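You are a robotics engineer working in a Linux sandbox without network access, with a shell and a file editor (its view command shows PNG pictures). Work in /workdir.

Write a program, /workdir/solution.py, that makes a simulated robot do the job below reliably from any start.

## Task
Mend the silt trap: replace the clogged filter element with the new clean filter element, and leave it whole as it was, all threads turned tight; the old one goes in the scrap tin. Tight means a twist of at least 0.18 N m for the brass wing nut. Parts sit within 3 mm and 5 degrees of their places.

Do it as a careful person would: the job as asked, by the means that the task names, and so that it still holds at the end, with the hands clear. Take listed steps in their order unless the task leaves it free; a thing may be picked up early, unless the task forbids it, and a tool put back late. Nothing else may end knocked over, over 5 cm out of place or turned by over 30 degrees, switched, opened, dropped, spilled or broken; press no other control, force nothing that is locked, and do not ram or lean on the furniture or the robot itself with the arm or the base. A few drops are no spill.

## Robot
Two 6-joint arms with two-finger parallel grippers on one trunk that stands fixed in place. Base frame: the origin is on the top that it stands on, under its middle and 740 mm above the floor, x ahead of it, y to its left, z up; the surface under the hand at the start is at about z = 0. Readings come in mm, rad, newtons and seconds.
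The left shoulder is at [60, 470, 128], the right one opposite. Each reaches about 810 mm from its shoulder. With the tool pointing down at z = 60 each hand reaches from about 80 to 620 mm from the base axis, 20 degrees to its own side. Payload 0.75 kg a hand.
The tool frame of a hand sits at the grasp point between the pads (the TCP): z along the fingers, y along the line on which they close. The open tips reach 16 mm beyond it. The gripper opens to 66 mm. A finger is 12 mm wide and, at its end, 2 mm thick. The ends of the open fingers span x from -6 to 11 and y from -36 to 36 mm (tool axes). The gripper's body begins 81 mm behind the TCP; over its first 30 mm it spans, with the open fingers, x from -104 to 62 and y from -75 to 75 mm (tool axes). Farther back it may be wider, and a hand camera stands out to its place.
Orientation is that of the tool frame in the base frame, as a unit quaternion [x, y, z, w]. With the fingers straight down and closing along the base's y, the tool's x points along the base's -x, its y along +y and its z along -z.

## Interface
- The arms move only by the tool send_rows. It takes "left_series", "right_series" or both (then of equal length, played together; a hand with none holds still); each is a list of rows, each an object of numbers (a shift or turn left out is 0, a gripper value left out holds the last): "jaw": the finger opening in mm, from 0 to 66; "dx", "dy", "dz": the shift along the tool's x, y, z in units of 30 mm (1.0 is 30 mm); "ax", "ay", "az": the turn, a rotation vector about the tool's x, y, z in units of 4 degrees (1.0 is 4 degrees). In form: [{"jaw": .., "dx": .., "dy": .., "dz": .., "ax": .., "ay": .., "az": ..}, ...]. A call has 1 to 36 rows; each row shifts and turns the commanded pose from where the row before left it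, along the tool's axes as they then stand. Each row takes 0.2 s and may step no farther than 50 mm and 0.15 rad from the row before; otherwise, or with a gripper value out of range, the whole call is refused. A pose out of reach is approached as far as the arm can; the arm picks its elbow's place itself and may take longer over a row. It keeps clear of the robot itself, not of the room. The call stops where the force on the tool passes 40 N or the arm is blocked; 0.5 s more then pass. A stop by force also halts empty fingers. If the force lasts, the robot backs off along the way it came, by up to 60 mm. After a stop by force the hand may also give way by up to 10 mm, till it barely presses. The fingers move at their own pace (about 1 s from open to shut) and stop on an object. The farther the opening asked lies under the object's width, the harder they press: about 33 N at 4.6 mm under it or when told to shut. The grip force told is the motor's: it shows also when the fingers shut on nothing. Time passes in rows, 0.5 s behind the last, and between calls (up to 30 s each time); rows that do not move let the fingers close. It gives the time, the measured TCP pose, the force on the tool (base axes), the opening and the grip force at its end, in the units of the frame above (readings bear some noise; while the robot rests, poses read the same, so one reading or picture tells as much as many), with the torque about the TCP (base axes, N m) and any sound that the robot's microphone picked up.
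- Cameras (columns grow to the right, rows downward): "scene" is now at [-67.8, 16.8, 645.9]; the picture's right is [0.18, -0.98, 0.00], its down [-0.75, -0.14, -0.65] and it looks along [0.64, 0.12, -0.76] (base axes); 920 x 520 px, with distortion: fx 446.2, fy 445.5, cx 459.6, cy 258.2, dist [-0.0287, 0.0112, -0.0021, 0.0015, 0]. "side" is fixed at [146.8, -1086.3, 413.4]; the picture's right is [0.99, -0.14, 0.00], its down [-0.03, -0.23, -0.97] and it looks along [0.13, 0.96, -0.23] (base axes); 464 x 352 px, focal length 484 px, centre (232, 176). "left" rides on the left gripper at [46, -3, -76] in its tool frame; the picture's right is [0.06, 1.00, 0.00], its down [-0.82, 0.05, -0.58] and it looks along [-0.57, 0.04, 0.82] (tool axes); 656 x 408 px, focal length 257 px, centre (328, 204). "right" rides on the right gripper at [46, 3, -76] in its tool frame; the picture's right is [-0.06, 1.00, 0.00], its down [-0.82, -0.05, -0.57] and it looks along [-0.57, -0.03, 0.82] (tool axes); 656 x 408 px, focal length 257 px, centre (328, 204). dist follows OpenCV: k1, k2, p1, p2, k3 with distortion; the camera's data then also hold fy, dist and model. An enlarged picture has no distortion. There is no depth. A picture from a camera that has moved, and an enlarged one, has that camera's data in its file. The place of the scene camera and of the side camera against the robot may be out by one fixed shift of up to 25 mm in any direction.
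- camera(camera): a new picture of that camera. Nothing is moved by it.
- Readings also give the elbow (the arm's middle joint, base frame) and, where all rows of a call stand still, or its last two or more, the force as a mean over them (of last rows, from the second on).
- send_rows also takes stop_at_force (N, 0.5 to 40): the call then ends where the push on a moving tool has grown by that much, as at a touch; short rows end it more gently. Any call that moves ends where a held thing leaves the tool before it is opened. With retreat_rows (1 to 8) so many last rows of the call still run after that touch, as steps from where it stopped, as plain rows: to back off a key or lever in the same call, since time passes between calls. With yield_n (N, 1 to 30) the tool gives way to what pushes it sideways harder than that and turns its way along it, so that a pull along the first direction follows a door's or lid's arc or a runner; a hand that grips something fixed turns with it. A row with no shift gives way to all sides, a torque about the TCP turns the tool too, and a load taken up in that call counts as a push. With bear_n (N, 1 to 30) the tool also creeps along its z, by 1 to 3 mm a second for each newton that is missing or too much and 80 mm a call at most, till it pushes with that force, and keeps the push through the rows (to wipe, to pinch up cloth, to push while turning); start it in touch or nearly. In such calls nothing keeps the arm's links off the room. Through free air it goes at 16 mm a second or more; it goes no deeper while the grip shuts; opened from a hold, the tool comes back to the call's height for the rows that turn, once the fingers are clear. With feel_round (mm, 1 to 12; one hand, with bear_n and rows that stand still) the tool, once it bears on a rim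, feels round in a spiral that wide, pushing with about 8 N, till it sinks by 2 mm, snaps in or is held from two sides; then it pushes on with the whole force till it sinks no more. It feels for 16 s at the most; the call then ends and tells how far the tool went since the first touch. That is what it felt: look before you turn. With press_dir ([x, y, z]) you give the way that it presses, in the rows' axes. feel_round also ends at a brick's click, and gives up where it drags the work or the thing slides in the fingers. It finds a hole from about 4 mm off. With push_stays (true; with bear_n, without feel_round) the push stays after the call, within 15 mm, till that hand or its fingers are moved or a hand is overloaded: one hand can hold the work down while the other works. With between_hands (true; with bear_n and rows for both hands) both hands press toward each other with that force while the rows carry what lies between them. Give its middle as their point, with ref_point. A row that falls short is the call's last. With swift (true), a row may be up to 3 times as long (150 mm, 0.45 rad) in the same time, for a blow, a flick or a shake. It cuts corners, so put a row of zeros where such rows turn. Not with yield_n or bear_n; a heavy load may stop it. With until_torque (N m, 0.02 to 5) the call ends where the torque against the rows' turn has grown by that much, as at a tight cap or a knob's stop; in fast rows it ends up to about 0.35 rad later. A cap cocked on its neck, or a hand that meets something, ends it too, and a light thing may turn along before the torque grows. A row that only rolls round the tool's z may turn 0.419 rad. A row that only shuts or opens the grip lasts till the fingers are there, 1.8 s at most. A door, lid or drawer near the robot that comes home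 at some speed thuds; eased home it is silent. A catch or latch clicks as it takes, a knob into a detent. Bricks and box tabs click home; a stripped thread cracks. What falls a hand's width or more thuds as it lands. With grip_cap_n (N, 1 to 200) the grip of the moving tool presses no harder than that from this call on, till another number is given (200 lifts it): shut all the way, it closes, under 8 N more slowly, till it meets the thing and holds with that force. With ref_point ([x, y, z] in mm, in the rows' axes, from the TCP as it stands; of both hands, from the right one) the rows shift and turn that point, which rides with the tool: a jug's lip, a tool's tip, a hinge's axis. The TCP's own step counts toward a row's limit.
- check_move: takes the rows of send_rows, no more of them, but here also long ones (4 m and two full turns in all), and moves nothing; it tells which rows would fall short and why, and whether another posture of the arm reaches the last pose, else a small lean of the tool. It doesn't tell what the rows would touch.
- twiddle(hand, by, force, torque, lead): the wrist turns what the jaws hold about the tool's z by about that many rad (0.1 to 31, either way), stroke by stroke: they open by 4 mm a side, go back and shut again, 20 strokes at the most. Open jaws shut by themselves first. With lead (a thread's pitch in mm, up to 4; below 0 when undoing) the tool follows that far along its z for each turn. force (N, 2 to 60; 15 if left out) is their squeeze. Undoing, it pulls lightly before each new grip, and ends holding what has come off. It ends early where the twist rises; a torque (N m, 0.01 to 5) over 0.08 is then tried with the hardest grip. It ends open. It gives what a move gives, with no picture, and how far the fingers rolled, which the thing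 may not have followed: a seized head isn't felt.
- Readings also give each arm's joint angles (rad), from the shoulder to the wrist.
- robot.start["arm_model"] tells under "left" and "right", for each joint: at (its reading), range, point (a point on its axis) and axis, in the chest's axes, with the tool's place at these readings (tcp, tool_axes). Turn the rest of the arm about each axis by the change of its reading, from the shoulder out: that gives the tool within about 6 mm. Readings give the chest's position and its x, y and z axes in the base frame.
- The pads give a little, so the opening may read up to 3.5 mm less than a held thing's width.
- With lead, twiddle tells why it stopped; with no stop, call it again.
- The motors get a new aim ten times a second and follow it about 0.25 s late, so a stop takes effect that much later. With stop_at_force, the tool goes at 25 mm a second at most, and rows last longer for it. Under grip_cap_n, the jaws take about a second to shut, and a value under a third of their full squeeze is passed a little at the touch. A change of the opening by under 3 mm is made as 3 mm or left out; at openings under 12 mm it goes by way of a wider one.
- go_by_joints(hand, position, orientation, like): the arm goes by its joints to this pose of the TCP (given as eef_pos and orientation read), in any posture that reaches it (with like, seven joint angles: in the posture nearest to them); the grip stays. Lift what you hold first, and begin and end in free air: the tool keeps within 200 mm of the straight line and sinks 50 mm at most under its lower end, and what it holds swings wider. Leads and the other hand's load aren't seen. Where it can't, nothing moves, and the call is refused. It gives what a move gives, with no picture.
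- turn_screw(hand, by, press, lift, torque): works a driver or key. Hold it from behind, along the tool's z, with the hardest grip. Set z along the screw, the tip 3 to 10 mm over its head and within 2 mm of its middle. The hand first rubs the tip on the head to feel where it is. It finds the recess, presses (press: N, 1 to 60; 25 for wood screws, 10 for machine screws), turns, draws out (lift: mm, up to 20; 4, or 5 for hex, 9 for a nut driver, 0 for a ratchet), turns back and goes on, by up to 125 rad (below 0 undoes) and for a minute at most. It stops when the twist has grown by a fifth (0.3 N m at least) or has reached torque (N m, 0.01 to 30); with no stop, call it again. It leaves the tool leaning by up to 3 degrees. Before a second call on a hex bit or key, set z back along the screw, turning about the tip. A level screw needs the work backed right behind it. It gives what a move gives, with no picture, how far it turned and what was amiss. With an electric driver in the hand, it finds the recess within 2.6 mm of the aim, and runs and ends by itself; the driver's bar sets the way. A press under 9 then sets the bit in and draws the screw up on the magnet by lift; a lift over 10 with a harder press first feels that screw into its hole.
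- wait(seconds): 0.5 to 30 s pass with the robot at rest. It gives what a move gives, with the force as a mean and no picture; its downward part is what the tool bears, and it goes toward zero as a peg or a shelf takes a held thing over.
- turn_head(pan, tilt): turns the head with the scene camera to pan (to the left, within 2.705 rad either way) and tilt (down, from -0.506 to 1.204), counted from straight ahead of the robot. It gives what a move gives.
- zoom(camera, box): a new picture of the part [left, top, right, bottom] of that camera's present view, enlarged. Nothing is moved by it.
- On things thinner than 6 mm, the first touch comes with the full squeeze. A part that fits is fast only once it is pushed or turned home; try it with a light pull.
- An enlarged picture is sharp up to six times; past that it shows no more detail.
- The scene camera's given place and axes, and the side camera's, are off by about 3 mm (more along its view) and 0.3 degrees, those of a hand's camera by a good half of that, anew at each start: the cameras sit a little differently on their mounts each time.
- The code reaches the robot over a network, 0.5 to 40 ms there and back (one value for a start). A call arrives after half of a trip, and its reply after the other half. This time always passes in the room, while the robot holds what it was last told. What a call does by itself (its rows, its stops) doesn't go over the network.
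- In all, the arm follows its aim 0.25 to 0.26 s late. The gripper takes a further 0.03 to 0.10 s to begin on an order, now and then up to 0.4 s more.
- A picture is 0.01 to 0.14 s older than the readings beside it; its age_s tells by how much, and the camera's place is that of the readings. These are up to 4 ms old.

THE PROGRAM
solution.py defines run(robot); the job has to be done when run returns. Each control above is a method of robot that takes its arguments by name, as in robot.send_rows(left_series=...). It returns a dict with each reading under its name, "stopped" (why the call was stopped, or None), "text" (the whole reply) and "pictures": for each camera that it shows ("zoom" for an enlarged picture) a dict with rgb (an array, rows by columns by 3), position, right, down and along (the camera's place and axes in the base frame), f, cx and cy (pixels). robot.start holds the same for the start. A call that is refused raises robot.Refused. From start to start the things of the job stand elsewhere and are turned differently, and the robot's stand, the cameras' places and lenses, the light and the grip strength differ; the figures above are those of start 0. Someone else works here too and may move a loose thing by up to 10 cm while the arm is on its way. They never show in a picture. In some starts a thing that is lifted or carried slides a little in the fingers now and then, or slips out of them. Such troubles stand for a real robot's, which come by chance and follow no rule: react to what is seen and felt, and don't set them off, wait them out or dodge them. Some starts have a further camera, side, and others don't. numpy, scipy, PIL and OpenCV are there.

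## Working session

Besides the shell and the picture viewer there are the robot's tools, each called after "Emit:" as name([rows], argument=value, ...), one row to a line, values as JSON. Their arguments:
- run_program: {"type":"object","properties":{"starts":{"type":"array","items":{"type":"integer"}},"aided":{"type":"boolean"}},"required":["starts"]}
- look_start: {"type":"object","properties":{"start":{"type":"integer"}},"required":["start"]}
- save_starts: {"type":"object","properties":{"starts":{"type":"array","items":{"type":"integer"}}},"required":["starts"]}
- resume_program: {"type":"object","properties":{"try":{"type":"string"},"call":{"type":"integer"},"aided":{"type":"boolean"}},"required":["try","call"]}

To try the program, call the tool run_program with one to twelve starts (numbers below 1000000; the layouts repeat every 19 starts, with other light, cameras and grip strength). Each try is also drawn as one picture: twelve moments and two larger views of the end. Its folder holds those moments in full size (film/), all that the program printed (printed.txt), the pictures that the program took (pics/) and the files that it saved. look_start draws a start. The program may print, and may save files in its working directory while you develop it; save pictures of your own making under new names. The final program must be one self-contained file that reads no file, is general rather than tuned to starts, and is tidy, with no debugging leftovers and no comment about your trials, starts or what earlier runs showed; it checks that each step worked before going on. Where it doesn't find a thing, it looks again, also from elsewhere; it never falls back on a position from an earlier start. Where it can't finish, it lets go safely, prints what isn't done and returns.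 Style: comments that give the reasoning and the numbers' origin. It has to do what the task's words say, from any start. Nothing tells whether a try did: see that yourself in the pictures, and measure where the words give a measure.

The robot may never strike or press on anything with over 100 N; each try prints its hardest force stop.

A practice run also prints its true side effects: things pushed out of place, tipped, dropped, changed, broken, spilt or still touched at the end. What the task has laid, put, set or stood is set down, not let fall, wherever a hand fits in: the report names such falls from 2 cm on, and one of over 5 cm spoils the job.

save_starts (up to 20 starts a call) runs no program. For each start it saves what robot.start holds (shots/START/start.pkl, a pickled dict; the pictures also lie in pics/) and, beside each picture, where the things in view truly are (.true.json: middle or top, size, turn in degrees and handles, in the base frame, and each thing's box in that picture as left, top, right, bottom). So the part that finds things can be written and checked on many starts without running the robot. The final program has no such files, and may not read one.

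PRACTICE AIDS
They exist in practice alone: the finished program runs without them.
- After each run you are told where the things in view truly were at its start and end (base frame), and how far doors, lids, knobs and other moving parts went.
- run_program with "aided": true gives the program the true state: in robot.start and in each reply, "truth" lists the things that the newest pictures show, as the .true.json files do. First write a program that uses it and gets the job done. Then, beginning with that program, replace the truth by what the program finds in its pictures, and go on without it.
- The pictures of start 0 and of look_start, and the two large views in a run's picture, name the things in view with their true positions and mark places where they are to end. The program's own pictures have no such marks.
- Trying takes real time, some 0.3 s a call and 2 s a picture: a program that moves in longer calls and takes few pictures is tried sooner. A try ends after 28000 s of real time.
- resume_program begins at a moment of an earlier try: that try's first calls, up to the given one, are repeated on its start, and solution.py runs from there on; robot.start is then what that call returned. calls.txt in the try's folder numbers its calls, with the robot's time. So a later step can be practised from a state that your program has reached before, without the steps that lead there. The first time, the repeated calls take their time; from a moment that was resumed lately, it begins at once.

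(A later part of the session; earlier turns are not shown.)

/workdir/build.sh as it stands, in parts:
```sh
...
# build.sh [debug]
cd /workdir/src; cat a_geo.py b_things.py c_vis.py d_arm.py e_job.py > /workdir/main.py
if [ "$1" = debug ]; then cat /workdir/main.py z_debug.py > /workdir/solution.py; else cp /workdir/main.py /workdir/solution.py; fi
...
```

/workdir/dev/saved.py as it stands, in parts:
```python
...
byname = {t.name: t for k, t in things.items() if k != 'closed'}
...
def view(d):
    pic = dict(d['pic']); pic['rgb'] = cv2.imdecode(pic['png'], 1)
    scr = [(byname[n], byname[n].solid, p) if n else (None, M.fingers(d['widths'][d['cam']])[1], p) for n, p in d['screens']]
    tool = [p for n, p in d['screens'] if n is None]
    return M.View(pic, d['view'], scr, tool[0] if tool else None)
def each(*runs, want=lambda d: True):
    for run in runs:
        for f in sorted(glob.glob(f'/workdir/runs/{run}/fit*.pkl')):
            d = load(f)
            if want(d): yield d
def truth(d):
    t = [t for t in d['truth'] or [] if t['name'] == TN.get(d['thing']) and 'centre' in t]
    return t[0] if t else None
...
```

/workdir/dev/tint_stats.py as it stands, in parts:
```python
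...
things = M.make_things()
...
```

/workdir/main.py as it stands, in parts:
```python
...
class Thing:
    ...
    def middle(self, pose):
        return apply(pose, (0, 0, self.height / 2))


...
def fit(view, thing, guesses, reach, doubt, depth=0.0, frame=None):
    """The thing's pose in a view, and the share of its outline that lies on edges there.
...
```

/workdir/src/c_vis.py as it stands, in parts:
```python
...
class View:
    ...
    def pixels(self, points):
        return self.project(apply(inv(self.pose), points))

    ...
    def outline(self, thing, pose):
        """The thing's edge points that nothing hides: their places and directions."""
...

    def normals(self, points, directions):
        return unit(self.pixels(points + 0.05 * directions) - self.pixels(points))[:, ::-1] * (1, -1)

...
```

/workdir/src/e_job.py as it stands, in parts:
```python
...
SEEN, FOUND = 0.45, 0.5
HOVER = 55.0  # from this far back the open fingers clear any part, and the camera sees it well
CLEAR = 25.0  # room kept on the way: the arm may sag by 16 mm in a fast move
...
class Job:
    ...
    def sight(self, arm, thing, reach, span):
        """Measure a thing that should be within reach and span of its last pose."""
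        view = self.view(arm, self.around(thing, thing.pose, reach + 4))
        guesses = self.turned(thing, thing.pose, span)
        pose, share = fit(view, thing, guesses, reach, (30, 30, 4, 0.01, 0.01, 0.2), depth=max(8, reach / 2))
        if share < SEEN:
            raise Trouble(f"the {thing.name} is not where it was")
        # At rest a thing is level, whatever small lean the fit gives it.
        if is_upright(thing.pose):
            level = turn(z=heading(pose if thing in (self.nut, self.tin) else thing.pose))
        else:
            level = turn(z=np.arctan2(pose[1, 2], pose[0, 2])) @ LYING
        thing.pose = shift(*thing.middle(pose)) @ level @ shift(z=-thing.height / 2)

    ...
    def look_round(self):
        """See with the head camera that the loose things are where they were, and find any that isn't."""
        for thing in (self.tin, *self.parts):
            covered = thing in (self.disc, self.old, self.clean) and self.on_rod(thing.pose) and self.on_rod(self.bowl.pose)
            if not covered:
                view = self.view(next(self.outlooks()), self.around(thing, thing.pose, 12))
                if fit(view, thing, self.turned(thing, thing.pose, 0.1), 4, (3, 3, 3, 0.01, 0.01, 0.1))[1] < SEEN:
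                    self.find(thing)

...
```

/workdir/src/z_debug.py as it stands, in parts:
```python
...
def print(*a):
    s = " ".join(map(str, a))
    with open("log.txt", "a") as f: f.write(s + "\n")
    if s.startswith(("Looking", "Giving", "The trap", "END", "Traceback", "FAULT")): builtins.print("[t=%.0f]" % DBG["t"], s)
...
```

```bash
cd /workdir; grep -n "Looking again" runs/022_start2/log.txt; awk '/not where it was/{f=1} f' runs/022_start2/log.txt | cut -c1-230 | head -70; echo ==========; awk '/take_off bowl/{f=1} f' runs/022_start18/log.txt | cut -c1-230 | head -70
```

```text
201:Looking again: the clean element is not where it was.
230:Looking again: the right arm has no clear way.
Looking again: the clean element is not where it was.
[289 t=526] free_hands
      go l [289. 446. 252.] trims 0 miss [0.1 0.1 0.1] [ 0. -0.  0.] F [-2.6, 0.9, -3.4] w 65.9
      go r [142. -65. 140.] trims 0 miss [ 0.8  2.9 -1.8] [-0.   0.1  0.1] F [-0.4, -0.7, -2.1] w 65.9
[293 t=531] look_round
[293 t=531] cross right [ 290. -447.  250.]/-0
      go r [143. -62. 250.] trims 0 miss [1.1 3.1 0.4] [ 0.2  0.1 -0.1] F [0.7, 5.7, 3.6] w 65.9
      go r [ 290. -447.  250.] trims 0 miss [-6.3  1.8  0.3] [-0.3 -0.7 -0.1] F [-1.7, -0.1, -2.1] w 65.9
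  fit 055 [297 t=540] scene scrap tin f2324 0.70 mid [ 315.2 -262.    29.1] up [0.004, 0.002, 1.0] yaw 0.2 moved [0.3 0.2 0.8] 0.3s | err [-4.8 -2.   5.1] tyaw -90.0 ttilt 0
  fit 056 [299 t=542] scene wing nut f2306 0.90 mid [ 120.5 -161.2    9.4] up [0.0, -0.001, 1.0] yaw 1.1 moved [ 1.1 -2.4  0.6] 0.3s | err [-1.5 -3.2 -0.6] tyaw 91.0 ttilt 0
  fit 057 [301 t=543] scene bowl f2304 0.74 mid [ 142.1 -250.    41.9] up [-0.002, -0.002, 1.0] yaw -0.7 moved [ 2.2 -1.4  1.3] 0.2s | err [-1.9 -3.   0.9] tyaw -93.0 ttilt 0
  fit 058 [303 t=544] scene pressure disc f2329 0.86 mid [ 391.5 -107.    15.5] up [-0.0, -0.0, 1.0] yaw -0.6 moved [ 0.3  2.7 -0.2] 0.2s | err [-2.5 -2.  -0.5] tyaw -90.0 ttilt 0
  fit 059 [305 t=546] scene clogged element f2324 0.66 mid [ 318.5 -259.9   42.2] up [-0.0, -0.002, 1.0] yaw -1.3 moved [2.5 1.5 0.8] 0.2s | err [-1.5 -1.9  0.2] tyaw -94.0 ttilt 0
  fit 060 [307 t=547] scene clean element f2317 0.02 mid [140.2 -70.7  29. ] up [0.0, -0.0, 1.0] yaw -61.6 moved [ 0.1 -0.   0.1] 0.2s | err [86.2 35.3  0. ] tyaw 160.0 ttilt 0
[307 t=547] find clean element
  fit 061 [310 t=548] scene clean element f2333 0.09 mid [282.7 -72.5 128.8] up [-0.0, -0.0, 1.0] yaw -0.6 moved [-0.   0.1 50.8] 0.4s | err [228.7  33.5  99.8] tyaw 160.0 ttilt 0
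  fit 062 [311 t=548] scene clean element f2048 0.09 mid [144.9 -88.7  21.5] up [-1.0, 0.009, 0.0] yaw 179.5 moved [  4.9 -18.1  -7.5] 3.6s | err [90.9 17.3 -7.5] tyaw 160.0 ttilt 0
  fit 063 [312 t=548] scene clean element f1893 0.75 mid [  52.  -109.9   29. ] up [-0.001, -0.0, 1.0] yaw 3.4 moved [-16.   -1.9  -0. ] 3.1s | err [-2.  -3.9 -0. ] tyaw 160.0 ttilt 0
[312 t=548] put_on clean element
[312 t=548] pick right clean element [ 3. -0. 46.]/-3
[313 t=556] cross right [  55. -110.  101.]/0 1
      go r [  55. -110.  251.] trims 0 miss [1.4 2.9 0.8] [0.2 0.5 0.1] F [1.0, -5.6, -4.5] w 65.9
      go r [  55. -110.  101.] trims 0 miss [0.7 3.5 1.1] [0.3 0.1 0.2] F [0.7, -0.6, 0.2] w 65.9
  fit 064 [317 t=566] right clean element f455 0.73 mid [  51.5 -106.6   28.2] up [-0.0, -0.0, 1.0] yaw 3.4 moved [-0.5  3.4 -0.8] 0.3s | err [-2.5 -0.6 -0.8] tyaw 160.0 ttilt 0
      go r [  54. -107.   45.] trims 3 miss [0.1 0.8 0.5] [ 0.   0.1 -0. ] F [-0.8, -3.1, -2.1] w 65.9
      go r [  54. -106.   59.] trims 1 miss [ 0.1  0.2 -2.3] [-0.4 -0.  -0. ] F [0.7, 0.9, -3.5] w 41.4
      go r [  54. -106.   75.] trims 1 miss [ 0.1  0.4 -1.2] [-0.2 -0.   0.1] F [-1.2, 2.2, -2.8] w 41.4
  fit 065 [327 t=581] right clean element f413 0.76 mid [  51.6 -105.7   57.1] up [-0.008, 0.004, 1.0] yaw 3.5 moved [-0.4 -0.1  0.2] 0.5s | err [-2.4  0.3 -0.9] tyaw 161.0 ttilt 0
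[327 t=581] cross right [286. -72. 209.]/0 0
Looking again: the right arm has no clear way.
[327 t=581] free_hands
      go l [289. 446. 254.] trims 0 miss [-0.1 -0.8 -0. ] [-0.  0.  0.] F [1.2, 1.6, -2.5] w 65.9
      go r [  55. -105.  116.] trims 0 miss [ 0.2 -0.1 -0.6] [-0.1 -0.  -0. ] F [0.1, 1.8, -2.1] w 65.9
[331 t=614] look_round
[331 t=614] cross right [ 290. -447.  250.]/-0
[331 t=614] free_hands
      go l [289. 445. 255.] trims 0 miss [0.  0.1 0.1] [ 0. -0.  0.] F [0.6, 1.7, -2.0] w 65.9
      go r [  56. -105.  156.] trims 0 miss [ 0.2 -0.2  0. ] [-0. -0. -0.] F [-0.3, -1.5, -4.1] w 65.9
Giving up: the right arm has no clear way. Not done: fit the clean element; fit the pressure disc; fit the bowl; fit the wing nut; tighten the wing nut.
END t=619 calls 335 fits 65
==========
[194 t=367] take_off bowl
[194 t=367] pick right bowl [ 3. -0. 64.]/-0
[195 t=369] cross right [291. -70. 168.]/-0 1
      go r [ 141. -171.  213.] trims 0 miss [-0.5 -1.9 -1.4] [-0.   0.2 -0. ] F [0.5, 0.3, -2.2] w 65.6
      go r [291. -70. 213.] trims 0 miss [ 0.2 -1.   0.5] [ 0.  -0.1 -0.3] F [-3.0, -3.7, -3.6] w 65.6
      go r [291. -70. 168.] trims 0 miss [1.6 0.2 1.5] [ 0.1 -0.3 -0.1] F [3.6, 5.5, 2.3] w 65.6
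  fit 040 [200 t=378] right bowl f420 0.83 mid [289.8 -71.   90.1] up [0.002, 0.003, 1.0] yaw 0.0 moved [ 1.3 -1.   0.1] 0.2s | err [ 4.8 -1.   0.1] tyaw -90.0 ttilt 0
      go r [292. -71. 113.] trims 3 miss [-0.3 -0.2 -0.7] [-0.2  0.2 -0. ] F [0.2, 1.2, -0.5] w 65.6
      go r [293. -71. 126.] trims 1 miss [ 0.1 -0.5 -1.2] [-0.2 -0.   0.1] F [0.6, 0.2, -3.0] w 57.2
   [206 t=391] STOP/TEXT stopped in row 13 (right hand): the held thing left the tool; the commanded pose is now the measured one {'right': ([290.8, -70.5, 195.9], 0.0)}
Looking again: the right arm stopped: stopped in row 13 (right hand): the held thing left the tool; the commanded pose is now the measured one.
[206 t=391] free_hands
      go l [291. 447. 253.] trims 0 miss [-0.2  0.4  0.3] [0. 0. 0.] F [-4.1, 0.3, -6.2] w 65.8
      go r [292. -71. 237.] trims 0 miss [ 0.2 -0.5 -5.4] [-0.6  0.2 -0. ] F [0.8, 1.8, -0.2] w 66.0
[210 t=396] look_round
[210 t=396] cross right [ 290. -447.  250.]/-0
      go r [292. -71. 265.] trims 0 miss [-0.6 -0.2 -1.7] [-0.1  0.2  0. ] F [-8.1, -12.4, -10.3] w 66.0
      go r [ 290. -447.  265.] trims 0 miss [ 0.8  0.3 -1.7] [-0.5  0.  -0.1] F [3.7, 1.2, 2.1] w 66.0
      go r [ 290. -447.  250.] trims 0 miss [ 1.1  0.8 -1.3] [-0.2  0.3 -0.2] F [5.2, 1.5, 3.6] w 66.0
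  fit 041 [215 t=405] scene scrap tin f2372 0.70 mid [ 324.8 -261.3   24.1] up [-0.001, -0.002, 1.0] yaw 0.4 moved [ 0.1 -1.  -0.3] 0.3s | err [ 4.8 -1.3  0.1] tyaw -90.0 ttilt 0
  fit 042 [217 t=406] scene wing nut f2356 0.89 mid [ 139.3 -169.1    8.1] up [0.001, -0.001, 1.0] yaw 0.8 moved [-0.5  0.2 -0.5] 0.3s | err [ 4.3 -0.1 -1.9] tyaw 90.0 ttilt 0
  fit 043 [219 t=408] scene bowl f2381 0.01 mid [289.1 -70.8 175.2] up [-0.0, 0.0, 1.0] yaw 0.1 moved [-0.  0. -0.] 0.2s | err [ 4.1  0.2 85.2] tyaw -93.0 ttilt 0
[219 t=408] find bowl
  fit 044 [222 t=409] scene bowl f2381 0.81 mid [288.2 -70.3  89.6] up [-0.0, -0.0, 1.0] yaw 0.0 moved [-0.3 -0.4 -0.4] 0.3s | err [ 3.2  0.7 -0.4] tyaw -93.0 ttilt 0
  fit 045 [224 t=410] scene clean element f2369 0.77 mid [139.5 -71.   27.4] up [-0.002, 0.002, 1.0] yaw 3.1 moved [-0.4  0.  -0.7] 0.2s | err [ 3.5 -0.  -1.6] tyaw -13.0 ttilt 0
[224 t=410] take_off bowl
[224 t=410] pick right bowl [ 3. -0. 64.]/-0
[225 t=411] cross right [291. -70. 167.]/0 1
      go r [291. -70. 249.] trims 0 miss [ 0.8 -2.2 -1.7] [-0.   0.4  0.1] F [-3.4, -5.8, -4.9] w 66.0
      go r [291. -70. 167.] trims 0 miss [ 2.9 -0.7  2.7] [ 0.  0. -0.] F [0.8, 0.2, 0.0] w 66.0
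  fit 046 [229 t=419] right bowl f431 0.87 mid [289.3 -71.7  90. ] up [0.002, 0.003, 1.0] yaw -0.0 moved [ 1.1 -1.4  0.4] 0.3s | err [ 4.3 -0.7 -0. ] tyaw -93.0 ttilt 0
      go r [292. -72. 113.] trims 3 miss [ 0.1  0.  -0.6] [-0.1  0.1 -0. ] F [1.6, 3.2, 1.8] w 66.0
      go r [292. -72. 126.] trims 1 miss [ 0.2  1.1 -2. ] [0.  0.1 0.1] F [4.5, 10.3, 2.9] w 57.2
   [237 t=434] STOP/TEXT stopped in row 10 (right hand): the held thing left the tool; the commanded pose is now the measured one {'right': ([290.9, -72.2, 170.5], 0.0)}
Looking again: the right arm stopped: stopped in row 10 (right hand): the held thing left the tool; the commanded pose is now the measured one.
[237 t=434] free_hands
      go l [291. 447. 254.] trims 0 miss [-0.3  0.6  0.3] [0.  0.1 0. ] F [-4.7, -0.5, -5.7] w 65.8
      go r [292. -72. 212.] trims 0 miss [-0.6 -0.6 -1.5] [ 0.1 -0.   0.1] F [-2.0, -3.4, -2.6] w 65.6
[241 t=439] look_round
[241 t=439] cross right [ 290. -447.  250.]/-0
      go r [292. -73. 250.] trims 0 miss [-0.3 -1.  -1.6] [-0.2 -0.   0.1] F [-4.6, -7.5, -7.4] w 65.6
      go r [ 290. -447.  250.] trims 0 miss [ 0.4  1.4 -1.3] [ 0.3 -0.1 -0.1] F [0.2, 0.4, -2.1] w 65.6
  fit 047 [245 t=447] scene scrap tin f2372 0.70 mid [ 324.9 -260.7   24. ] up [-0.002, 0.0, 1.0] yaw 0.2 moved [ 0.2 -0.4 -0.3] 0.4s | err [ 4.9 -0.7 -0. ] tyaw -90.0 ttilt 0
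  fit 048 [247 t=448] scene wing nut f2356 0.90 mid [ 139.3 -169.1    8.1] up [0.001, -0.001, 1.0] yaw 0.8 moved [-0.5  0.3 -0.5] 0.3s | err [ 4.3 -0.1 -1.9] tyaw 90.0 ttilt 0
  fit 049 [249 t=450] scene bowl f2381 0.07 mid [290.  -70.5 149.7] up [0.001, 0.004, 1.0] yaw 0.0 moved [0.4 1.8 0. ] 0.2s | err [ 5.  -2.5 54.7] tyaw -94.0 ttilt 4
[249 t=450] find bowl
  fit 050 [252 t=451] scene bowl f2381 0.47 mid [288.3 -70.   94.4] up [-0.0, -0.0, 1.0] yaw 0.0 moved [-0.1 -0.1  4.4] 0.4s | err [ 3.3 -2.  -0.6] tyaw -94.0 ttilt 4
  fit 051 [253 t=451] scene bowl f1946 0.28 mid [267.3 -69.1  46.2] up [-1.0, 0.027, 0.0] yaw 178.4 moved [-22.2   3.2 -11.8] 2.4s | err [-17.7  -1.1 -48.8] tyaw -94.0 ttilt 4
  fit 052 [254 t=451] scene bowl f2060 0.31 mid [329.8 -74.1  38.2] up [-0.969, 0.246, 0.0] yaw 165.7 moved [-22.2   9.9 -11.8] 2.3s | err [ 44.8  -6.1 -56.8] tyaw -94.0 ttilt 4
  fit 053 [255 t=451] scene bowl f2141 0.19 mid [ 400.8 -108.    38.2] up [-0.912, 0.41, 0.0] yaw 155.8 moved [ -7.2  -4.  -11.8] 2.7s | err [115.8 -40.  -56.8] tyaw -94.0 ttilt 4
  fit 054 [256 t=451] scene bowl f2128 0.23 mid [363.5 -11.9  38.2] up [-0.138, -0.99, -0.0] yaw -97.9 moved [-32.5  32.1 -11.8] 2.9s | err [ 78.5  56.1 -56.8] tyaw -94.0 ttilt 4
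  fit 055 [257 t=451] scene bowl f2010 0.41 mid [295.7 -25.6  46.2] up [0.003, -1.0, 0.001] yaw -89.9 moved [-36.3   2.4 -11.8] 2.1s | err [ 10.7  42.4 -48.8] tyaw -94.0 ttilt 4
  fit 056 [258 t=451] scene bowl f1979 0.21 mid [284.4 -92.8  46.2] up [-0.087, -0.996, -0.0] yaw -95.0 moved [-27.6  35.2 -11.8] 2.0s | err [ -0.6 -24.8 -48.8] tyaw -94.0 ttilt 4
  fit 057 [261 t=467] scene bowl f2349 0.05 mid [288.5 -69.9  96.4] up [-0.0, 0.0, 1.0] yaw 0.0 moved [0.  0.  6.4] 0.4s | err [ 3.5 -1.9  1.4] tyaw -94.0 ttilt 4
  fit 058 [262 t=467] scene bowl f1891 0.29 mid [296.1 -58.1  46.2] up [-0.427, -0.904, -0.0] yaw -115.3 moved [  6.6  14.1 -11.8] 2.2s | err [ 11.1   9.9 -48.8] tyaw -94.0 ttilt 4
  fit 059 [263 t=467] scene bowl f1981 0.35 mid [335.3 -76.6  38.2] up [-0.943, 0.333, 0.0] yaw 160.5 moved [-24.7  19.4 -11.8] 1.9s | err [ 50.3  -8.6 -56.8] tyaw -94.0 ttilt 4
  fit 060 [264 t=467] scene bowl f1990 0.34 mid [328.3 -74.8  46.2] up [-0.943, 0.332, 0.0] yaw 160.6 moved [-11.7 -34.8 -11.8] 1.8s | err [ 43.3  -6.8 -48.8] tyaw -94.0 ttilt 4
  fit 061 [265 t=467] scene bowl f2075 0.18 mid [377.2 -51.5  38.2] up [-0.228, -0.974, 0.0] yaw -103.2 moved [-22.8   0.5 -11.8] 2.5s | err [ 92.2  16.5 -56.8] tyaw -94.0 ttilt 4
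  fit 062 [266 t=467] scene bowl f1865 0.24 mid [320.4 -78.4  58. ] up [-0.0, -0.0, 1.0] yaw 0.0 moved [16.4 37.6 -0. ] 1.5s | err [ 35.4 -10.4 -37. ] tyaw -94.0 ttilt 4
  fit 063 [269 t=480] scene bowl f2367 0.35 mid [288.3 -70.3  90.3] up [0.0, -0.0, 1.0] yaw 0.1 moved [-0.2 -0.4  0.3] 0.4s | err [ 3.3 -2.3 -4.7] tyaw -94.0 ttilt 4
  fit 064 [270 t=480] scene bowl f2060 0.39 mid [295.5 -78.5  46.2] up [-0.019, 1.0, -0.0] yaw 91.1 moved [  5.9  -6.2 -11.8] 2.7s | err [ 10.5 -10.5 -48.8] tyaw -94.0 ttilt 4
  fit 065 [271 t=480] scene bowl f2163 0.47 mid [332.1 -82.7  38.2] up [0.099, 0.995, 0.0] yaw 84.3 moved [-23.9 -10.7 -11.8] 2.3s | err [ 47.1 -14.7 -56.8] tyaw -94.0 ttilt 4
  fit 066 [272 t=480] scene bowl f2212 0.18 mid [ 324.  -149.6   38.2] up [-0.038, -0.999, -0.0] yaw -92.2 moved [-28.  -17.6 -11.8] 2.9s | err [ 39.  -81.6 -56.8] tyaw -94.0 ttilt 4
  fit 067 [273 t=480] scene bowl f2248 0.17 mid [403.3 -77.3  38.2] up [-1.0, 0.018, 0.0] yaw 179.0 moved [ -8.7  14.7 -11.8] 2.9s | err [118.3  -9.3 -56.8] tyaw -94.0 ttilt 4
  fit 068 [274 t=480] scene bowl f2090 0.24 mid [309.8 -75.1  58. ] up [0.0, 0.0, 1.0] yaw 0.0 moved [ 9.8 16.9 -0. ] 1.9s | err [ 24.8  -7.1 -37. ] tyaw -94.0 ttilt 4
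  fit 069 [275 t=480] scene bowl f2048 0.30 mid [280.9 -31.1  46.2] up [0.006, -1.0, 0.0] yaw -89.7 moved [-35.1  -3.1 -11.8] 1.7s | err [ -4.1  36.9 -48.8] tyaw -94.0 ttilt 4
[275 t=480] cross left [380. 260. 250.]/-90 0
      go l [380. 260. 256.] trims 0 miss [-0.2  0.6  0.4] [0.  0.1 0.2] F [-6.5, 5.2, -6.9] w 65.8
      go l [380. 260. 250.] trims 0 miss [0.5 0.3 0.4] [0.  0.1 0.1] F [1.4, 0.0, 0.5] w 65.8
  fit 070 [279 t=502] left bowl f1219 0.34 mid [286.9 -69.6  93.5] up [-0.001, 0.0, 1.0] yaw -0.0 moved [-1.6  0.3  3.5] 0.3s | err [ 1.9 -1.6 -1.5] tyaw -94.0 ttilt 4
```

View /workdir/runs/022_start18/film.png

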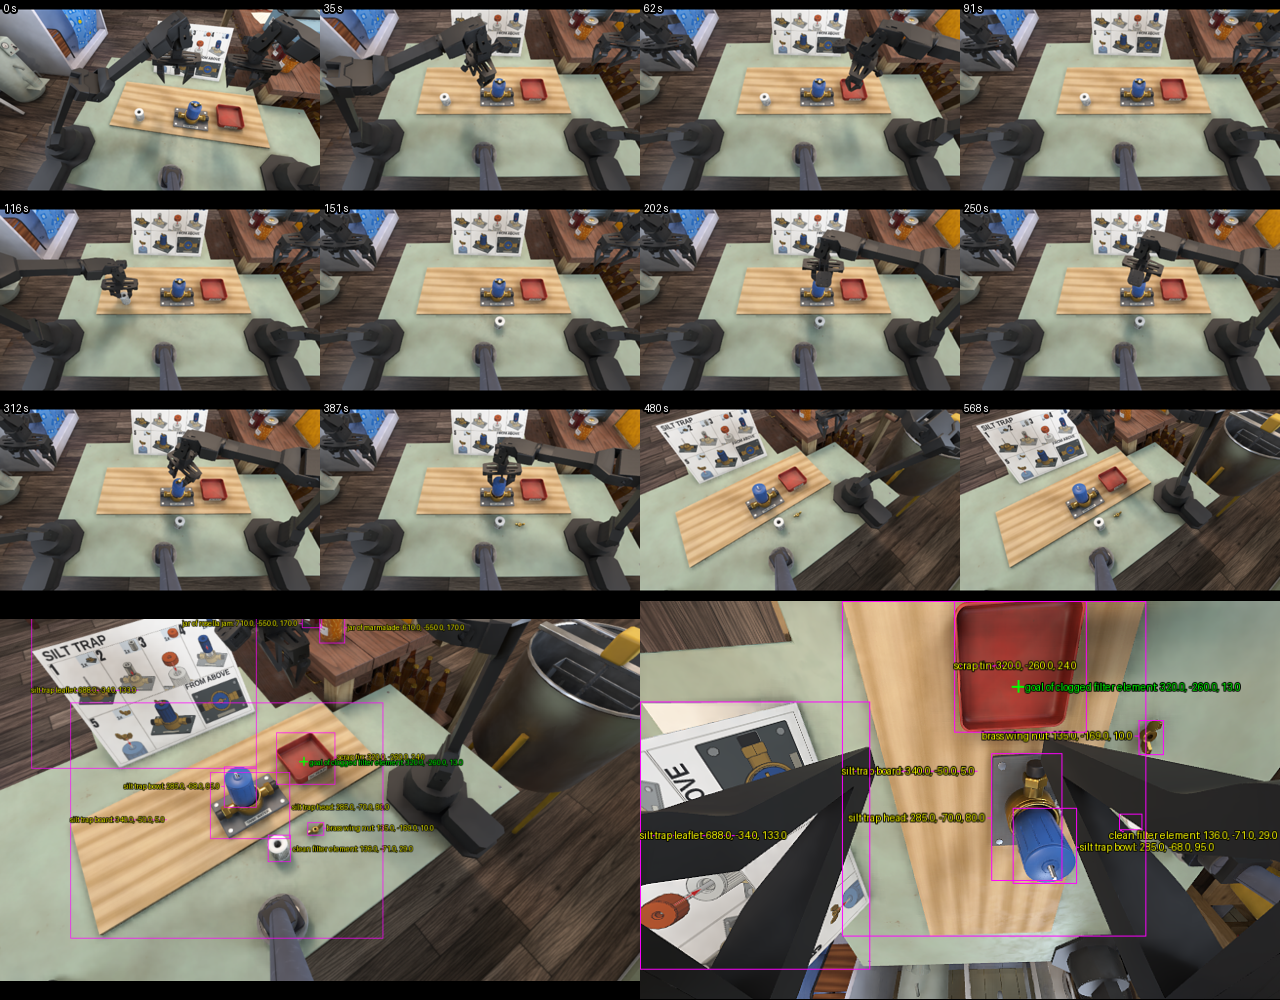

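```bash
cd /workdir; cat > dev/tilt.py <<'EOF'
from saved import *
import collections
res = collections.defaultdict(list)
for d in each('022_*', want=lambda d: d['frame'] is None and d['thing'] in ('bowl','clean element','clogged element','pressure disc','wing nut')):
    t = truth(d)
    if d['reach'] >= 30 and d['share'] < 0.25: continue
    v = view(d); thing = byname[d['thing']]
    out = []
    for tilt in (0.01, 0.05):
        doubt = np.array(d['doubt'], float); doubt[3:5] = tilt
        pose, share = M.fit(v, thing, [d['pose']] if d['reach'] >= 30 else d['guesses'], min(d['reach'], 10), doubt, min(d['depth'], 8))
        out.append((pose, share))
    err = np.linalg.norm(thing.middle(out[1][0]) - t['centre']) if t else 999
    ok = err < 16
    res[d['thing'], d['cam'] == 'scene', ok].append((out[0][1], out[1][1], np.linalg.norm(thing.middle(out[0][0]) - thing.middle(out[1][0])), d['file']))
    if t and t['tilt'] not in (0, 90): print(d['file'], d['thing'], d['cam'], t['tilt'], round(err), [round(o[1], 2) for o in out], out[1][0][:3, 2])
for k in sorted(res):
    a = np.array([r[:3] for r in res[k]])
    print(k, len(a), 'share tight', np.percentile(a[:, 0], [0, 50, 100]), 'loose', np.percentile(a[:, 1], [0, 50, 100]), 'move', np.percentile(a[:, 2], [50, 100]), res[k][int(a[:, 1].argmin() if k[2] else a[:, 1].argmax())][3])
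EOF
cd dev; time python3 tilt.py
```

```text
Still running in the background as job /tmp/bash_jobs.1000/d51b83a1cec1 (pid 4386).
```

```bash
cat /tmp/bash_jobs.1000/d51b83a1cec1/std*; cd /workdir; grep -B3 "left the tool" runs/022_start20/log.txt | cut -c1-200 | head -5; grep -h "trap \[" runs/022_*/log.txt | cut -c1-160
```

```text
real	13m56.441s
user	13m41.827s
sys	0m9.761s
022_start18:049 bowl scene 4 55 [np.float64(0.07), np.float64(0.1)] [-0.01 -0.02  1.  ]
022_start18:050 bowl scene 4 4 [np.float64(0.49), np.float64(0.46)] [-0.01 -0.01  1.  ]
022_start18:051 bowl scene 4 52 [np.float64(0.26), np.float64(0.27)] [-1.    0.05 -0.  ]
022_start18:052 bowl scene 4 72 [np.float64(0.36), np.float64(0.35)] [-0.98  0.21  0.  ]
022_start18:055 bowl scene 4 65 [np.float64(0.61), np.float64(0.61)] [ 0.   -1.    0.01]
022_start18:057 bowl scene 4 4 [np.float64(0.04), np.float64(0.33)] [0.   0.04 1.  ]
022_start18:058 bowl scene 4 54 [np.float64(0.31), np.float64(0.25)] [-0.44 -0.9  -0.01]
022_start18:059 bowl scene 4 76 [np.float64(0.35), np.float64(0.35)] [-0.94  0.33  0.  ]
022_start18:060 bowl scene 4 66 [np.float64(0.37), np.float64(0.36)] [-0.94  0.33  0.  ]
022_start18:063 bowl scene 4 6 [np.float64(0.38), np.float64(0.72)] [-0.03 -0.06  1.  ]
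022_start18:064 bowl scene 4 51 [np.float64(0.4), np.float64(0.41)] [-0.  1. -0.]
022_start18:065 bowl scene 4 71 [np.float64(0.35), np.float64(0.36)] [ 0.04  1.   -0.01]
022_start18:069 bowl scene 4 62 [np.float64(0.31), np.float64(0.42)] [ 0.   -1.   -0.06]
022_start18:070 bowl left 4 4 [np.float64(0.42), np.float64(0.41)] [-0.01  0.01  1.  ]
022_start18:071 bowl left 4 92 [np.float64(0.22), np.float64(0.24)] [-0.99  0.16 -0.05]
022_start18:072 bowl left 4 135 [np.float64(0.54), np.float64(0.53)] [-0.3  -0.95  0.  ]
022_start18:074 bowl left 4 117 [np.float64(0.5), np.float64(0.5)] [-0.3  -0.95 -0.  ]
022_start18:075 bowl left 4 166 [np.float64(0.38), np.float64(0.38)] [-0.95  0.3   0.02]
022_start18:076 bowl left 4 98 [np.float64(0.23), np.float64(0.39)] [-0.94  0.35 -0.05]
('bowl', False, np.False_) 5 share tight [0.22 0.38 0.54] loose [0.24 0.39 0.53] move [0.18 1.67] 022_start18:072
('bowl', False, np.True_) 37 share tight [0.42 0.86 0.94] loose [0.41 0.86 0.93] move [0.05 0.52] 022_start18:070
('bowl', True, np.False_) 11 share tight [0.01 0.35 0.61] loose [0.01 0.35 0.61] move [0.1  2.14] 022_start18:055
('bowl', True, np.True_) 15 share tight [0.04 0.74 0.86] loose [0.33 0.72 0.86] move [0.46 1.06] 022_start18:057
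('clean element', False, np.False_) 1 share tight [0.04 0.04 0.04] loose [0.03 0.03 0.03] move [0.79 0.79] 022_start2:054
('clean element', False, np.True_) 36 share tight [0.66 0.76 0.87] loose [0.66 0.77 0.88] move [0.06 0.45] 022_start15:058
('clean element', True, np.False_) 5 share tight [0.02 0.31 0.33] loose [0.01 0.31 0.33] move [0.03 0.22] 022_start17:018
('clean element', True, np.True_) 14 share tight [0.5  0.7  0.85] loose [0.66 0.71 0.84] move [0.17 0.98] 022_start20:038
('clogged element', False, np.True_) 30 share tight [0.69 0.76 0.87] loose [0.69 0.79 0.85] move [0.14 0.25] 022_start15:049
('clogged element', True, np.True_) 10 share tight [0.61 0.66 0.73] loose [0.65 0.67 0.75] move [0.53 1.04] 022_start8:098
('pressure disc', False, False) 4 share tight [0.16 0.23 0.3 ] loose [0.16 0.22 0.31] move [ 1.03 11.29] 022_start18:097
('pressure disc', False, np.True_) 34 share tight [0.61 0.77 0.87] loose [0.58 0.77 0.88] move [0.08 0.51] 022_start8:045
('pressure disc', True, False) 6 share tight [0.   0.16 0.29] loose [0.   0.14 0.29] move [0.04 2.48] 022_start18:085
('pressure disc', True, np.True_) 1 share tight [0.88 0.88 0.88] loose [0.88 0.88 0.88] move [0.01 0.01] 022_start2:058
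('wing nut', False, np.False_) 1 share tight [0. 0. 0.] loose [0. 0. 0.] move [0. 0.] 022_start21:074
('wing nut', False, np.True_) 310 share tight [0.78 0.88 0.95] loose [0.77 0.89 0.95] move [0.13 0.35] 022_start15:037
('wing nut', True, np.False_) 3 share tight [0.   0.07 0.29] loose [0.   0.07 0.31] move [0.02 0.05] 022_start21:077
('wing nut', True, np.True_) 13 share tight [0.74 0.89 0.92] loose [0.8  0.89 0.92] move [0.09 0.18] 022_start3:104
  fit 033 [153 t=297] left wing nut f676 0.83 mid [285.5  28.6 144.5] up [0.0, 0.0, 1.0] yaw -2.2 moved [ 0.6  0.9 -0.4] 3.1s | err [ 0.5 -1.4 -2.5] tyaw 87.0 ttilt 0
      go l [288.  28. 154.] trims 3 miss [ 0.1 -0.2  2.7] [ 0.1  0.2 -0.1] F [-5.3, 9.6, -6.0] w 66.0
      go l [289.  28. 171.] trims 1 miss [-0.3  0.5 -1.9] [0.1 0.1 0.1] F [4.1, -5.8, 0.4] w 42.6
   [161 t=313] STOP/TEXT stopped in row 6 (left hand): the held thing left the tool; the commanded pose is now the measured one {'left': ([287.6, 27.4, 188.5], 23.2)}
Looking again: the left arm stopped: stopped in row 6 (left hand): the held thing left the tool; the commanded pose is now the measured one.
   offsets [ 0.61  0.15  0.3  -1.06  0.45 -1.96] mount [ 0.92  1.23 -0.66] trap [282.46  30.31   0.  ] 0.08684043631602996
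   offsets [ 0.05 -0.03 -0.15 -0.72  1.01 -1.12] mount [-0.16  0.86  1.91] trap [282.46  30.31   0.  ] 0.08684043631602996
   offsets [ 0.37  0.   -0.09 -0.62 -3.02  0.67] mount [-2.89  1.77  2.69] trap [293.08  28.93   0.  ] -0.2442055384553273
   offsets [-1.12  0.3  -0.1   1.78 -0.45 -2.71] mount [-0.79 -1.67  0.45] trap [293.08  28.93   0.  ] -0.2442055384553273
   offsets [-0.81 -0.27  0.72  1.11 -0.48  4.66] mount [-1.14  0.57  0.72] trap [288.45 -69.94   0.  ] 0.010990855901013029
   offsets [-1.36 -0.26  0.14  2.86 -0.4   2.09] mount [-2.96  0.48  2.69] trap [288.45 -69.94   0.  ] 0.010990855901013029
   offsets [-0.06  0.2  -0.17 -0.39  0.43 -3.47] mount [-1.61  2.47  1.74] trap [285.84  29.27   0.  ] 0.3106385002883716
   offsets [ 1.05  0.43 -0.43 -2.9  -0.3   1.29] mount [-2.08 -0.94 -4.13] trap [285.84  29.27   0.  ] 0.3106385002883716
   offsets [ 0.85  0.15  0.34 -0.7  -1.3  -2.11] mount [-2.42 -0.53  2.51] trap [282.79 -72.54   0.  ] -0.6333517027366423
   offsets [-0.22  0.11 -0.18 -1.51  2.65 -0.64] mount [ 1.11 -0.4  -0.27] trap [282.79 -72.54   0.  ] -0.6333517027366423
   offsets [-0.49  0.5  -0.32  0.93  0.55 -5.25] mount [-1.27  0.44 -2.  ] trap [285.59  27.69   0.  ] 0.2572354407393748
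   offsets [ 1.5   0.3  -0.18 -4.31 -0.09  3.17] mount [ 1.67 -0.66 -3.48] trap [285.59  27.69   0.  ] 0.2572354407393748
   offsets [ 0.74  0.22  0.32 -0.73 -1.27 -2.23] mount [-0.22  0.77 -1.7 ] trap [283.75 -72.16   0.  ] -0.781385133300488
   offsets [-0.38  0.28 -0.18 -1.54  2.52 -0.5 ] mount [-1.42 -1.23 -1.89] trap [283.75 -72.16   0.  ] -0.781385133300488
   offsets [ 0.43  0.35 -0.18  0.11 -0.85  4.61] mount [ 1.71 -0.61 -2.28] trap [285.74  26.89   0.  ] -0.5546865082064141
   offsets [ 0.6   0.26  0.06 -2.89  0.42  1.62] mount [-2.82 -1.3   1.46] trap [285.74  26.89   0.  ] -0.5546865082064141
   offsets [ 0.13  0.36 -0.3   0.18 -0.95  4.61] mount [-1.22 -2.04  0.16] trap [287.94  26.64   0.  ] -0.21035983707400355
   offsets [ 0.4   0.26 -0.06 -3.04  0.56  1.29] mount [-0.88 -1.72  1.34] trap [287.94  26.64   0.  ] -0.21035983707400355
   offsets [ 0.23  0.41 -0.17 -1.13 -1.68  0.5 ] mount [-0.03 -1.05 -1.63] trap [291.11 -20.42   0.  ] -0.18882696121180265
   offsets [ 0.42 -0.04  0.1  -1.06 -2.22  0.95] mount [-1.99 -0.21  0.35] trap [291.11 -20.42   0.  ] -0.18882696121180265
```

```bash
cd /workdir; cat dev/tint_stats.py; cat > /tmp/e3.py <<'EOF'
from dev.ed import sub
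sub('c_vis.py', '''    def normals(self, points, directions):''', '''    def tinted(self, thing, pose):
        """The share of the pixels within the thing's outline that have its colour."""
        inside = np.zeros(self.size[::-1], np.uint8)
        cv2.fillConvexPoly(inside, cv2.convexHull(np.int32(self.pixels(self.outline(thing, pose)[0]))), 1)
        return thing.tint(*self.colour[inside > 0].T).sum() / max(inside.sum(), 1)

    def normals(self, points, directions):''')
sub('e_job.py', "(30, 30, 4, 0.01, 0.01, 0.2)", "(30, 30, 4, LEANS, LEANS, 0.2)")
sub('e_job.py', "(3, 3, 3, 0.01, 0.01, 0.1)", "(3, 3, 3, LEANS, LEANS, 0.1)")
sub('e_job.py', "HOVER = 55.0", "LEANS = 0.05  # a thing at rest may lean about this much, caught on a rim or an edge\nHOVER = 55.0")
EOF
python3 - < /tmp/e3.py; ./build.sh debug; cat > dev/tint2.py <<'EOF'
from saved import *
import collections
res = collections.defaultdict(list)
for d in each('020_*', '021_*', '022_*', want=lambda d: d['frame'] is None and d['share'] > 0.4 and (d['cam'] == 'scene' or d['reach'] == 30) and d['thing'] != 'board'):
    t = truth(d); v = view(d); thing = byname[d['thing']] if d['thing'] != 'trap' else things['closed']
    if d['thing'] == 'trap': ok = np.hypot(*(d['pose'][:2, 3] - t['centre'][:2])) < 40 if t else False
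    else: ok = bool(t) and np.linalg.norm(thing.middle(d['pose']) - t['centre']) < 22
    res[d['thing'], bool(ok)].append((round(float(v.tinted(thing, d['pose'])), 2), round(float(d['share']), 2), d['file']))
for k in sorted(res):
    r = sorted(res[k]); print(k, len(r), 'median', r[len(r) // 2][0], r[:3] if k[1] else r[-4:])
EOF
cd dev; time python3 tint2.py
```

```text
import sys, glob, pickle, collections, numpy as np, cv2
sys.path.insert(0, '/workdir')
import main as M
things = M.make_things()
byname = {t.name: t for k, t in things.items() if k != 'head'}
res = collections.defaultdict(list)
for run in sys.argv[1:]:
  for f in sorted(glob.glob(f'/workdir/runs/{run}/fit*.pkl')):
    d = pickle.load(open(f, 'rb'))
    if d['thing'] in ('fingers', 'board') or (d['thing'] == 'trap' and d['nlines'] != len(things['closed'].lines)): continue
    pic = dict(d['pic']); pic['rgb'] = cv2.imdecode(pic['png'], 1)
    v = M.View(pic, d['view'])
    th = byname[d['thing']]
    mask = cv2.fillConvexPoly(np.zeros(v.size[::-1], np.uint8), cv2.convexHull(np.int32(v.pixels(M.apply(d['pose'], th.lines[:, :3])))), 1) > 0
    if not mask.any(): continue
    lab = v.colour[mask]
    good = d['share'] > 0.55
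    cam = 'scene' if d['cam'] == 'scene' else 'hand'
    res[(th.name, cam, good)].append((th.tint(*lab.T).mean(), *np.median(lab, 0)))
    if 'element' in th.name and good:
        o = things['old' if th is things['clean'] else 'clean']
        res[(th.name + ' as other', cam, good)].append((o.tint(*lab.T).mean(), *np.median(lab, 0)))
np.set_printoptions(precision=2, suppress=True, linewidth=200)
for k in sorted(res):
    a = np.array(res[k]); print(k, len(a), 'tint', np.percentile(a[:, 0], [0, 10, 50, 90, 100]), 'L', np.percentile(a[:, 1], [0, 50, 100]).round(), 'a', np.percentile(a[:, 2], [0, 50, 100]).round(), 'b', np.percentile(a[:, 3], [0, 50, 100]).round())
('bowl', False) 6 median 0.94 [(0.75, 0.47, '022_start18:065'), (0.94, 0.42, '020_start2:040'), (0.95, 0.5, '022_start18:074'), (0.96, 0.52, '022_start18:072')]
('bowl', True) 71 median 0.86 [(0.7, 0.66, '021_start15:052'), (0.7, 0.66, '021_start15:072'), (0.7, 0.66, '021_start15:077')]
('clean element', False) 3 median 0.94 [(0.83, 0.58, '021_start13:028'), (0.94, 0.59, '021_start13:025'), (0.99, 0.42, '021_start15:027')]
('clean element', True) 87 median 0.95 [(0.51, 0.83, '021_start8:084'), (0.51, 0.83, '021_start8:098'), (0.51, 0.83, '021_start8:108')]
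('clogged element', False) 1 median 0.05 [(0.05, 0.75, '021_start8:096')]
('clogged element', True) 56 median 0.62 [(0.59, 0.64, '021_start8:147'), (0.59, 0.65, '021_start8:123'), (0.59, 0.66, '021_start8:195')]
('pressure disc', True) 38 median 0.86 [(0.62, 0.86, '022_start2:058'), (0.74, 0.83, '021_start2:068'), (0.74, 0.83, '021_start2:092')]
('scrap tin', False) 14 median 0.18 [(0.18, 0.5, '021_start8:203'), (0.18, 0.5, '021_start8:215'), (0.19, 0.5, '021_start8:091'), (0.19, 0.5, '021_start8:103')]
('scrap tin', True) 113 median 0.67 [(0.1, 0.56, '022_start15:055'), (0.11, 0.54, '022_start19:051'), (0.11, 0.59, '022_start8:051')]
('trap', False) 16 median 0.22 [(0.23, 0.76, '021_start7:001'), (0.24, 0.71, '020_start3:001'), (0.24, 0.72, '022_start3:001'), (0.24, 0.73, '021_start3:001')]
('trap', True) 12 median 0.22 [(0.18, 0.71, '020_start4:001'), (0.21, 0.71, '021_start16:001'), (0.21, 0.72, '020_start6:001')]
('wing nut', True) 71 median 0.53 [(0.33, 0.84, '021_start10:098'), (0.36, 0.85, '022_start21:103'), (0.36, 0.88, '021_start13:020')]
real	0m10.515s
user	0m9.686s
sys	0m0.654s
```

```bash
cd /workdir; grep -n "tinted\|LEANS" src/*.py; ls runs | tail -3; sed -n '/    def search/,/    # ---.*getting ready/p' src/e_job.py
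```

```text
src/c_vis.py:86:    def tinted(self, thing, pose):
src/c_vis.py:186:    tinted = cv2.GaussianBlur(np.float32(thing.tint(*np.moveaxis(view.colour, -1, 0))) * (1 - hidden), (0, 0), blur)
src/c_vis.py:192:    heat = (compact * tinted)[pixels[:, 1], pixels[:, 0]]
src/e_job.py:6:LEANS = 0.05  # a thing at rest may lean about this much, caught on a rim or an edge
src/e_job.py:144:        pose, share = fit(view, thing, guesses, reach, (30, 30, 4, LEANS, LEANS, 0.2), depth=max(8, reach / 2))
src/e_job.py:239:                if fit(view, thing, self.turned(thing, thing.pose, 0.1), 4, (3, 3, 3, LEANS, LEANS, 0.1))[1] < SEEN:
022_start22
022_start3
022_start8
    def search(self, thing, trials, near=None):
        """The pose of a thing that may be anywhere.

        trials turns likely places into what to try: guesses, their reach and their doubt.
        """
        others = [part.middle(part.pose) for part in self.parts if part in self.standing()]
        masked = self.standing(self.tin if thing is self.old else None)
        for arm in self.outlooks():
            best, best_share = None, FOUND
            places = likely_places(self.view(arm), thing, masked, near)
            for guesses, reach, doubt in trials(itertools.islice(places, 5)):
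                view = self.view(arm, self.around(thing, guesses[0], 15 + reach))
                pose, share = fit(view, thing, guesses, reach, doubt, depth=reach / 2)
                # The two elements have one shape: the one must not be taken for the other.
                if share > best_share and all(np.linalg.norm(thing.middle(pose) - other) > 8 for other in others):
                    best, best_share = pose, share
                if best_share > FOUND + 0.1:
                    break
            if best is not None:
                return best
        raise Trouble(f"the {thing.name} is not to be found")

    def find(self, thing):
        """Find a loose thing: back on the rod, near its last place or anywhere, upright or lying."""
        def trials(places):
            if last is not None and thing is not self.tin:
                heights = np.arange(thing.seat, ROD_TOP, 5)
                poses = [pose for z in heights for pose in self.turned(thing, self.head.pose @ shift(z=z), np.pi / 2)]
                yield poses, 3, (1, 1, 10, 0.005, 0.005, 0.2)
                places = itertools.chain([thing.middle(last)[:2]], places)
            for x, y in places:
                poses = self.turned(thing, self.resting(thing, x, y, 0), np.pi / (4 if thing is self.tin else 2))
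                if thing not in (self.tin, self.nut):
                    poses += self.turned(thing, self.resting(thing, x, y, np.pi, lying=True), np.pi / 2)
                yield poses, 30, (50, 50, 1, 0.005, 0.005, 0.2)

        last, thing.pose = thing.pose, None
        try:
            thing.pose = self.search(thing, trials, near=None if last is None else thing.middle(last))
        except Trouble:
            thing.pose = last
            raise

    def look_round(self):
        """See with the head camera that the loose things are where they were, and find any that isn't."""
        for thing in (self.tin, *self.parts):
            covered = thing in (self.disc, self.old, self.clean) and self.on_rod(thing.pose) and self.on_rod(self.bowl.pose)
            if not covered:
                view = self.view(next(self.outlooks()), self.around(thing, thing.pose, 12))
                if fit(view, thing, self.turned(thing, thing.pose, 0.1), 4, (3, 3, 3, LEANS, LEANS, 0.1))[1] < SEEN:
                    self.find(thing)

    # ------------------------------------------------------------ getting ready
```

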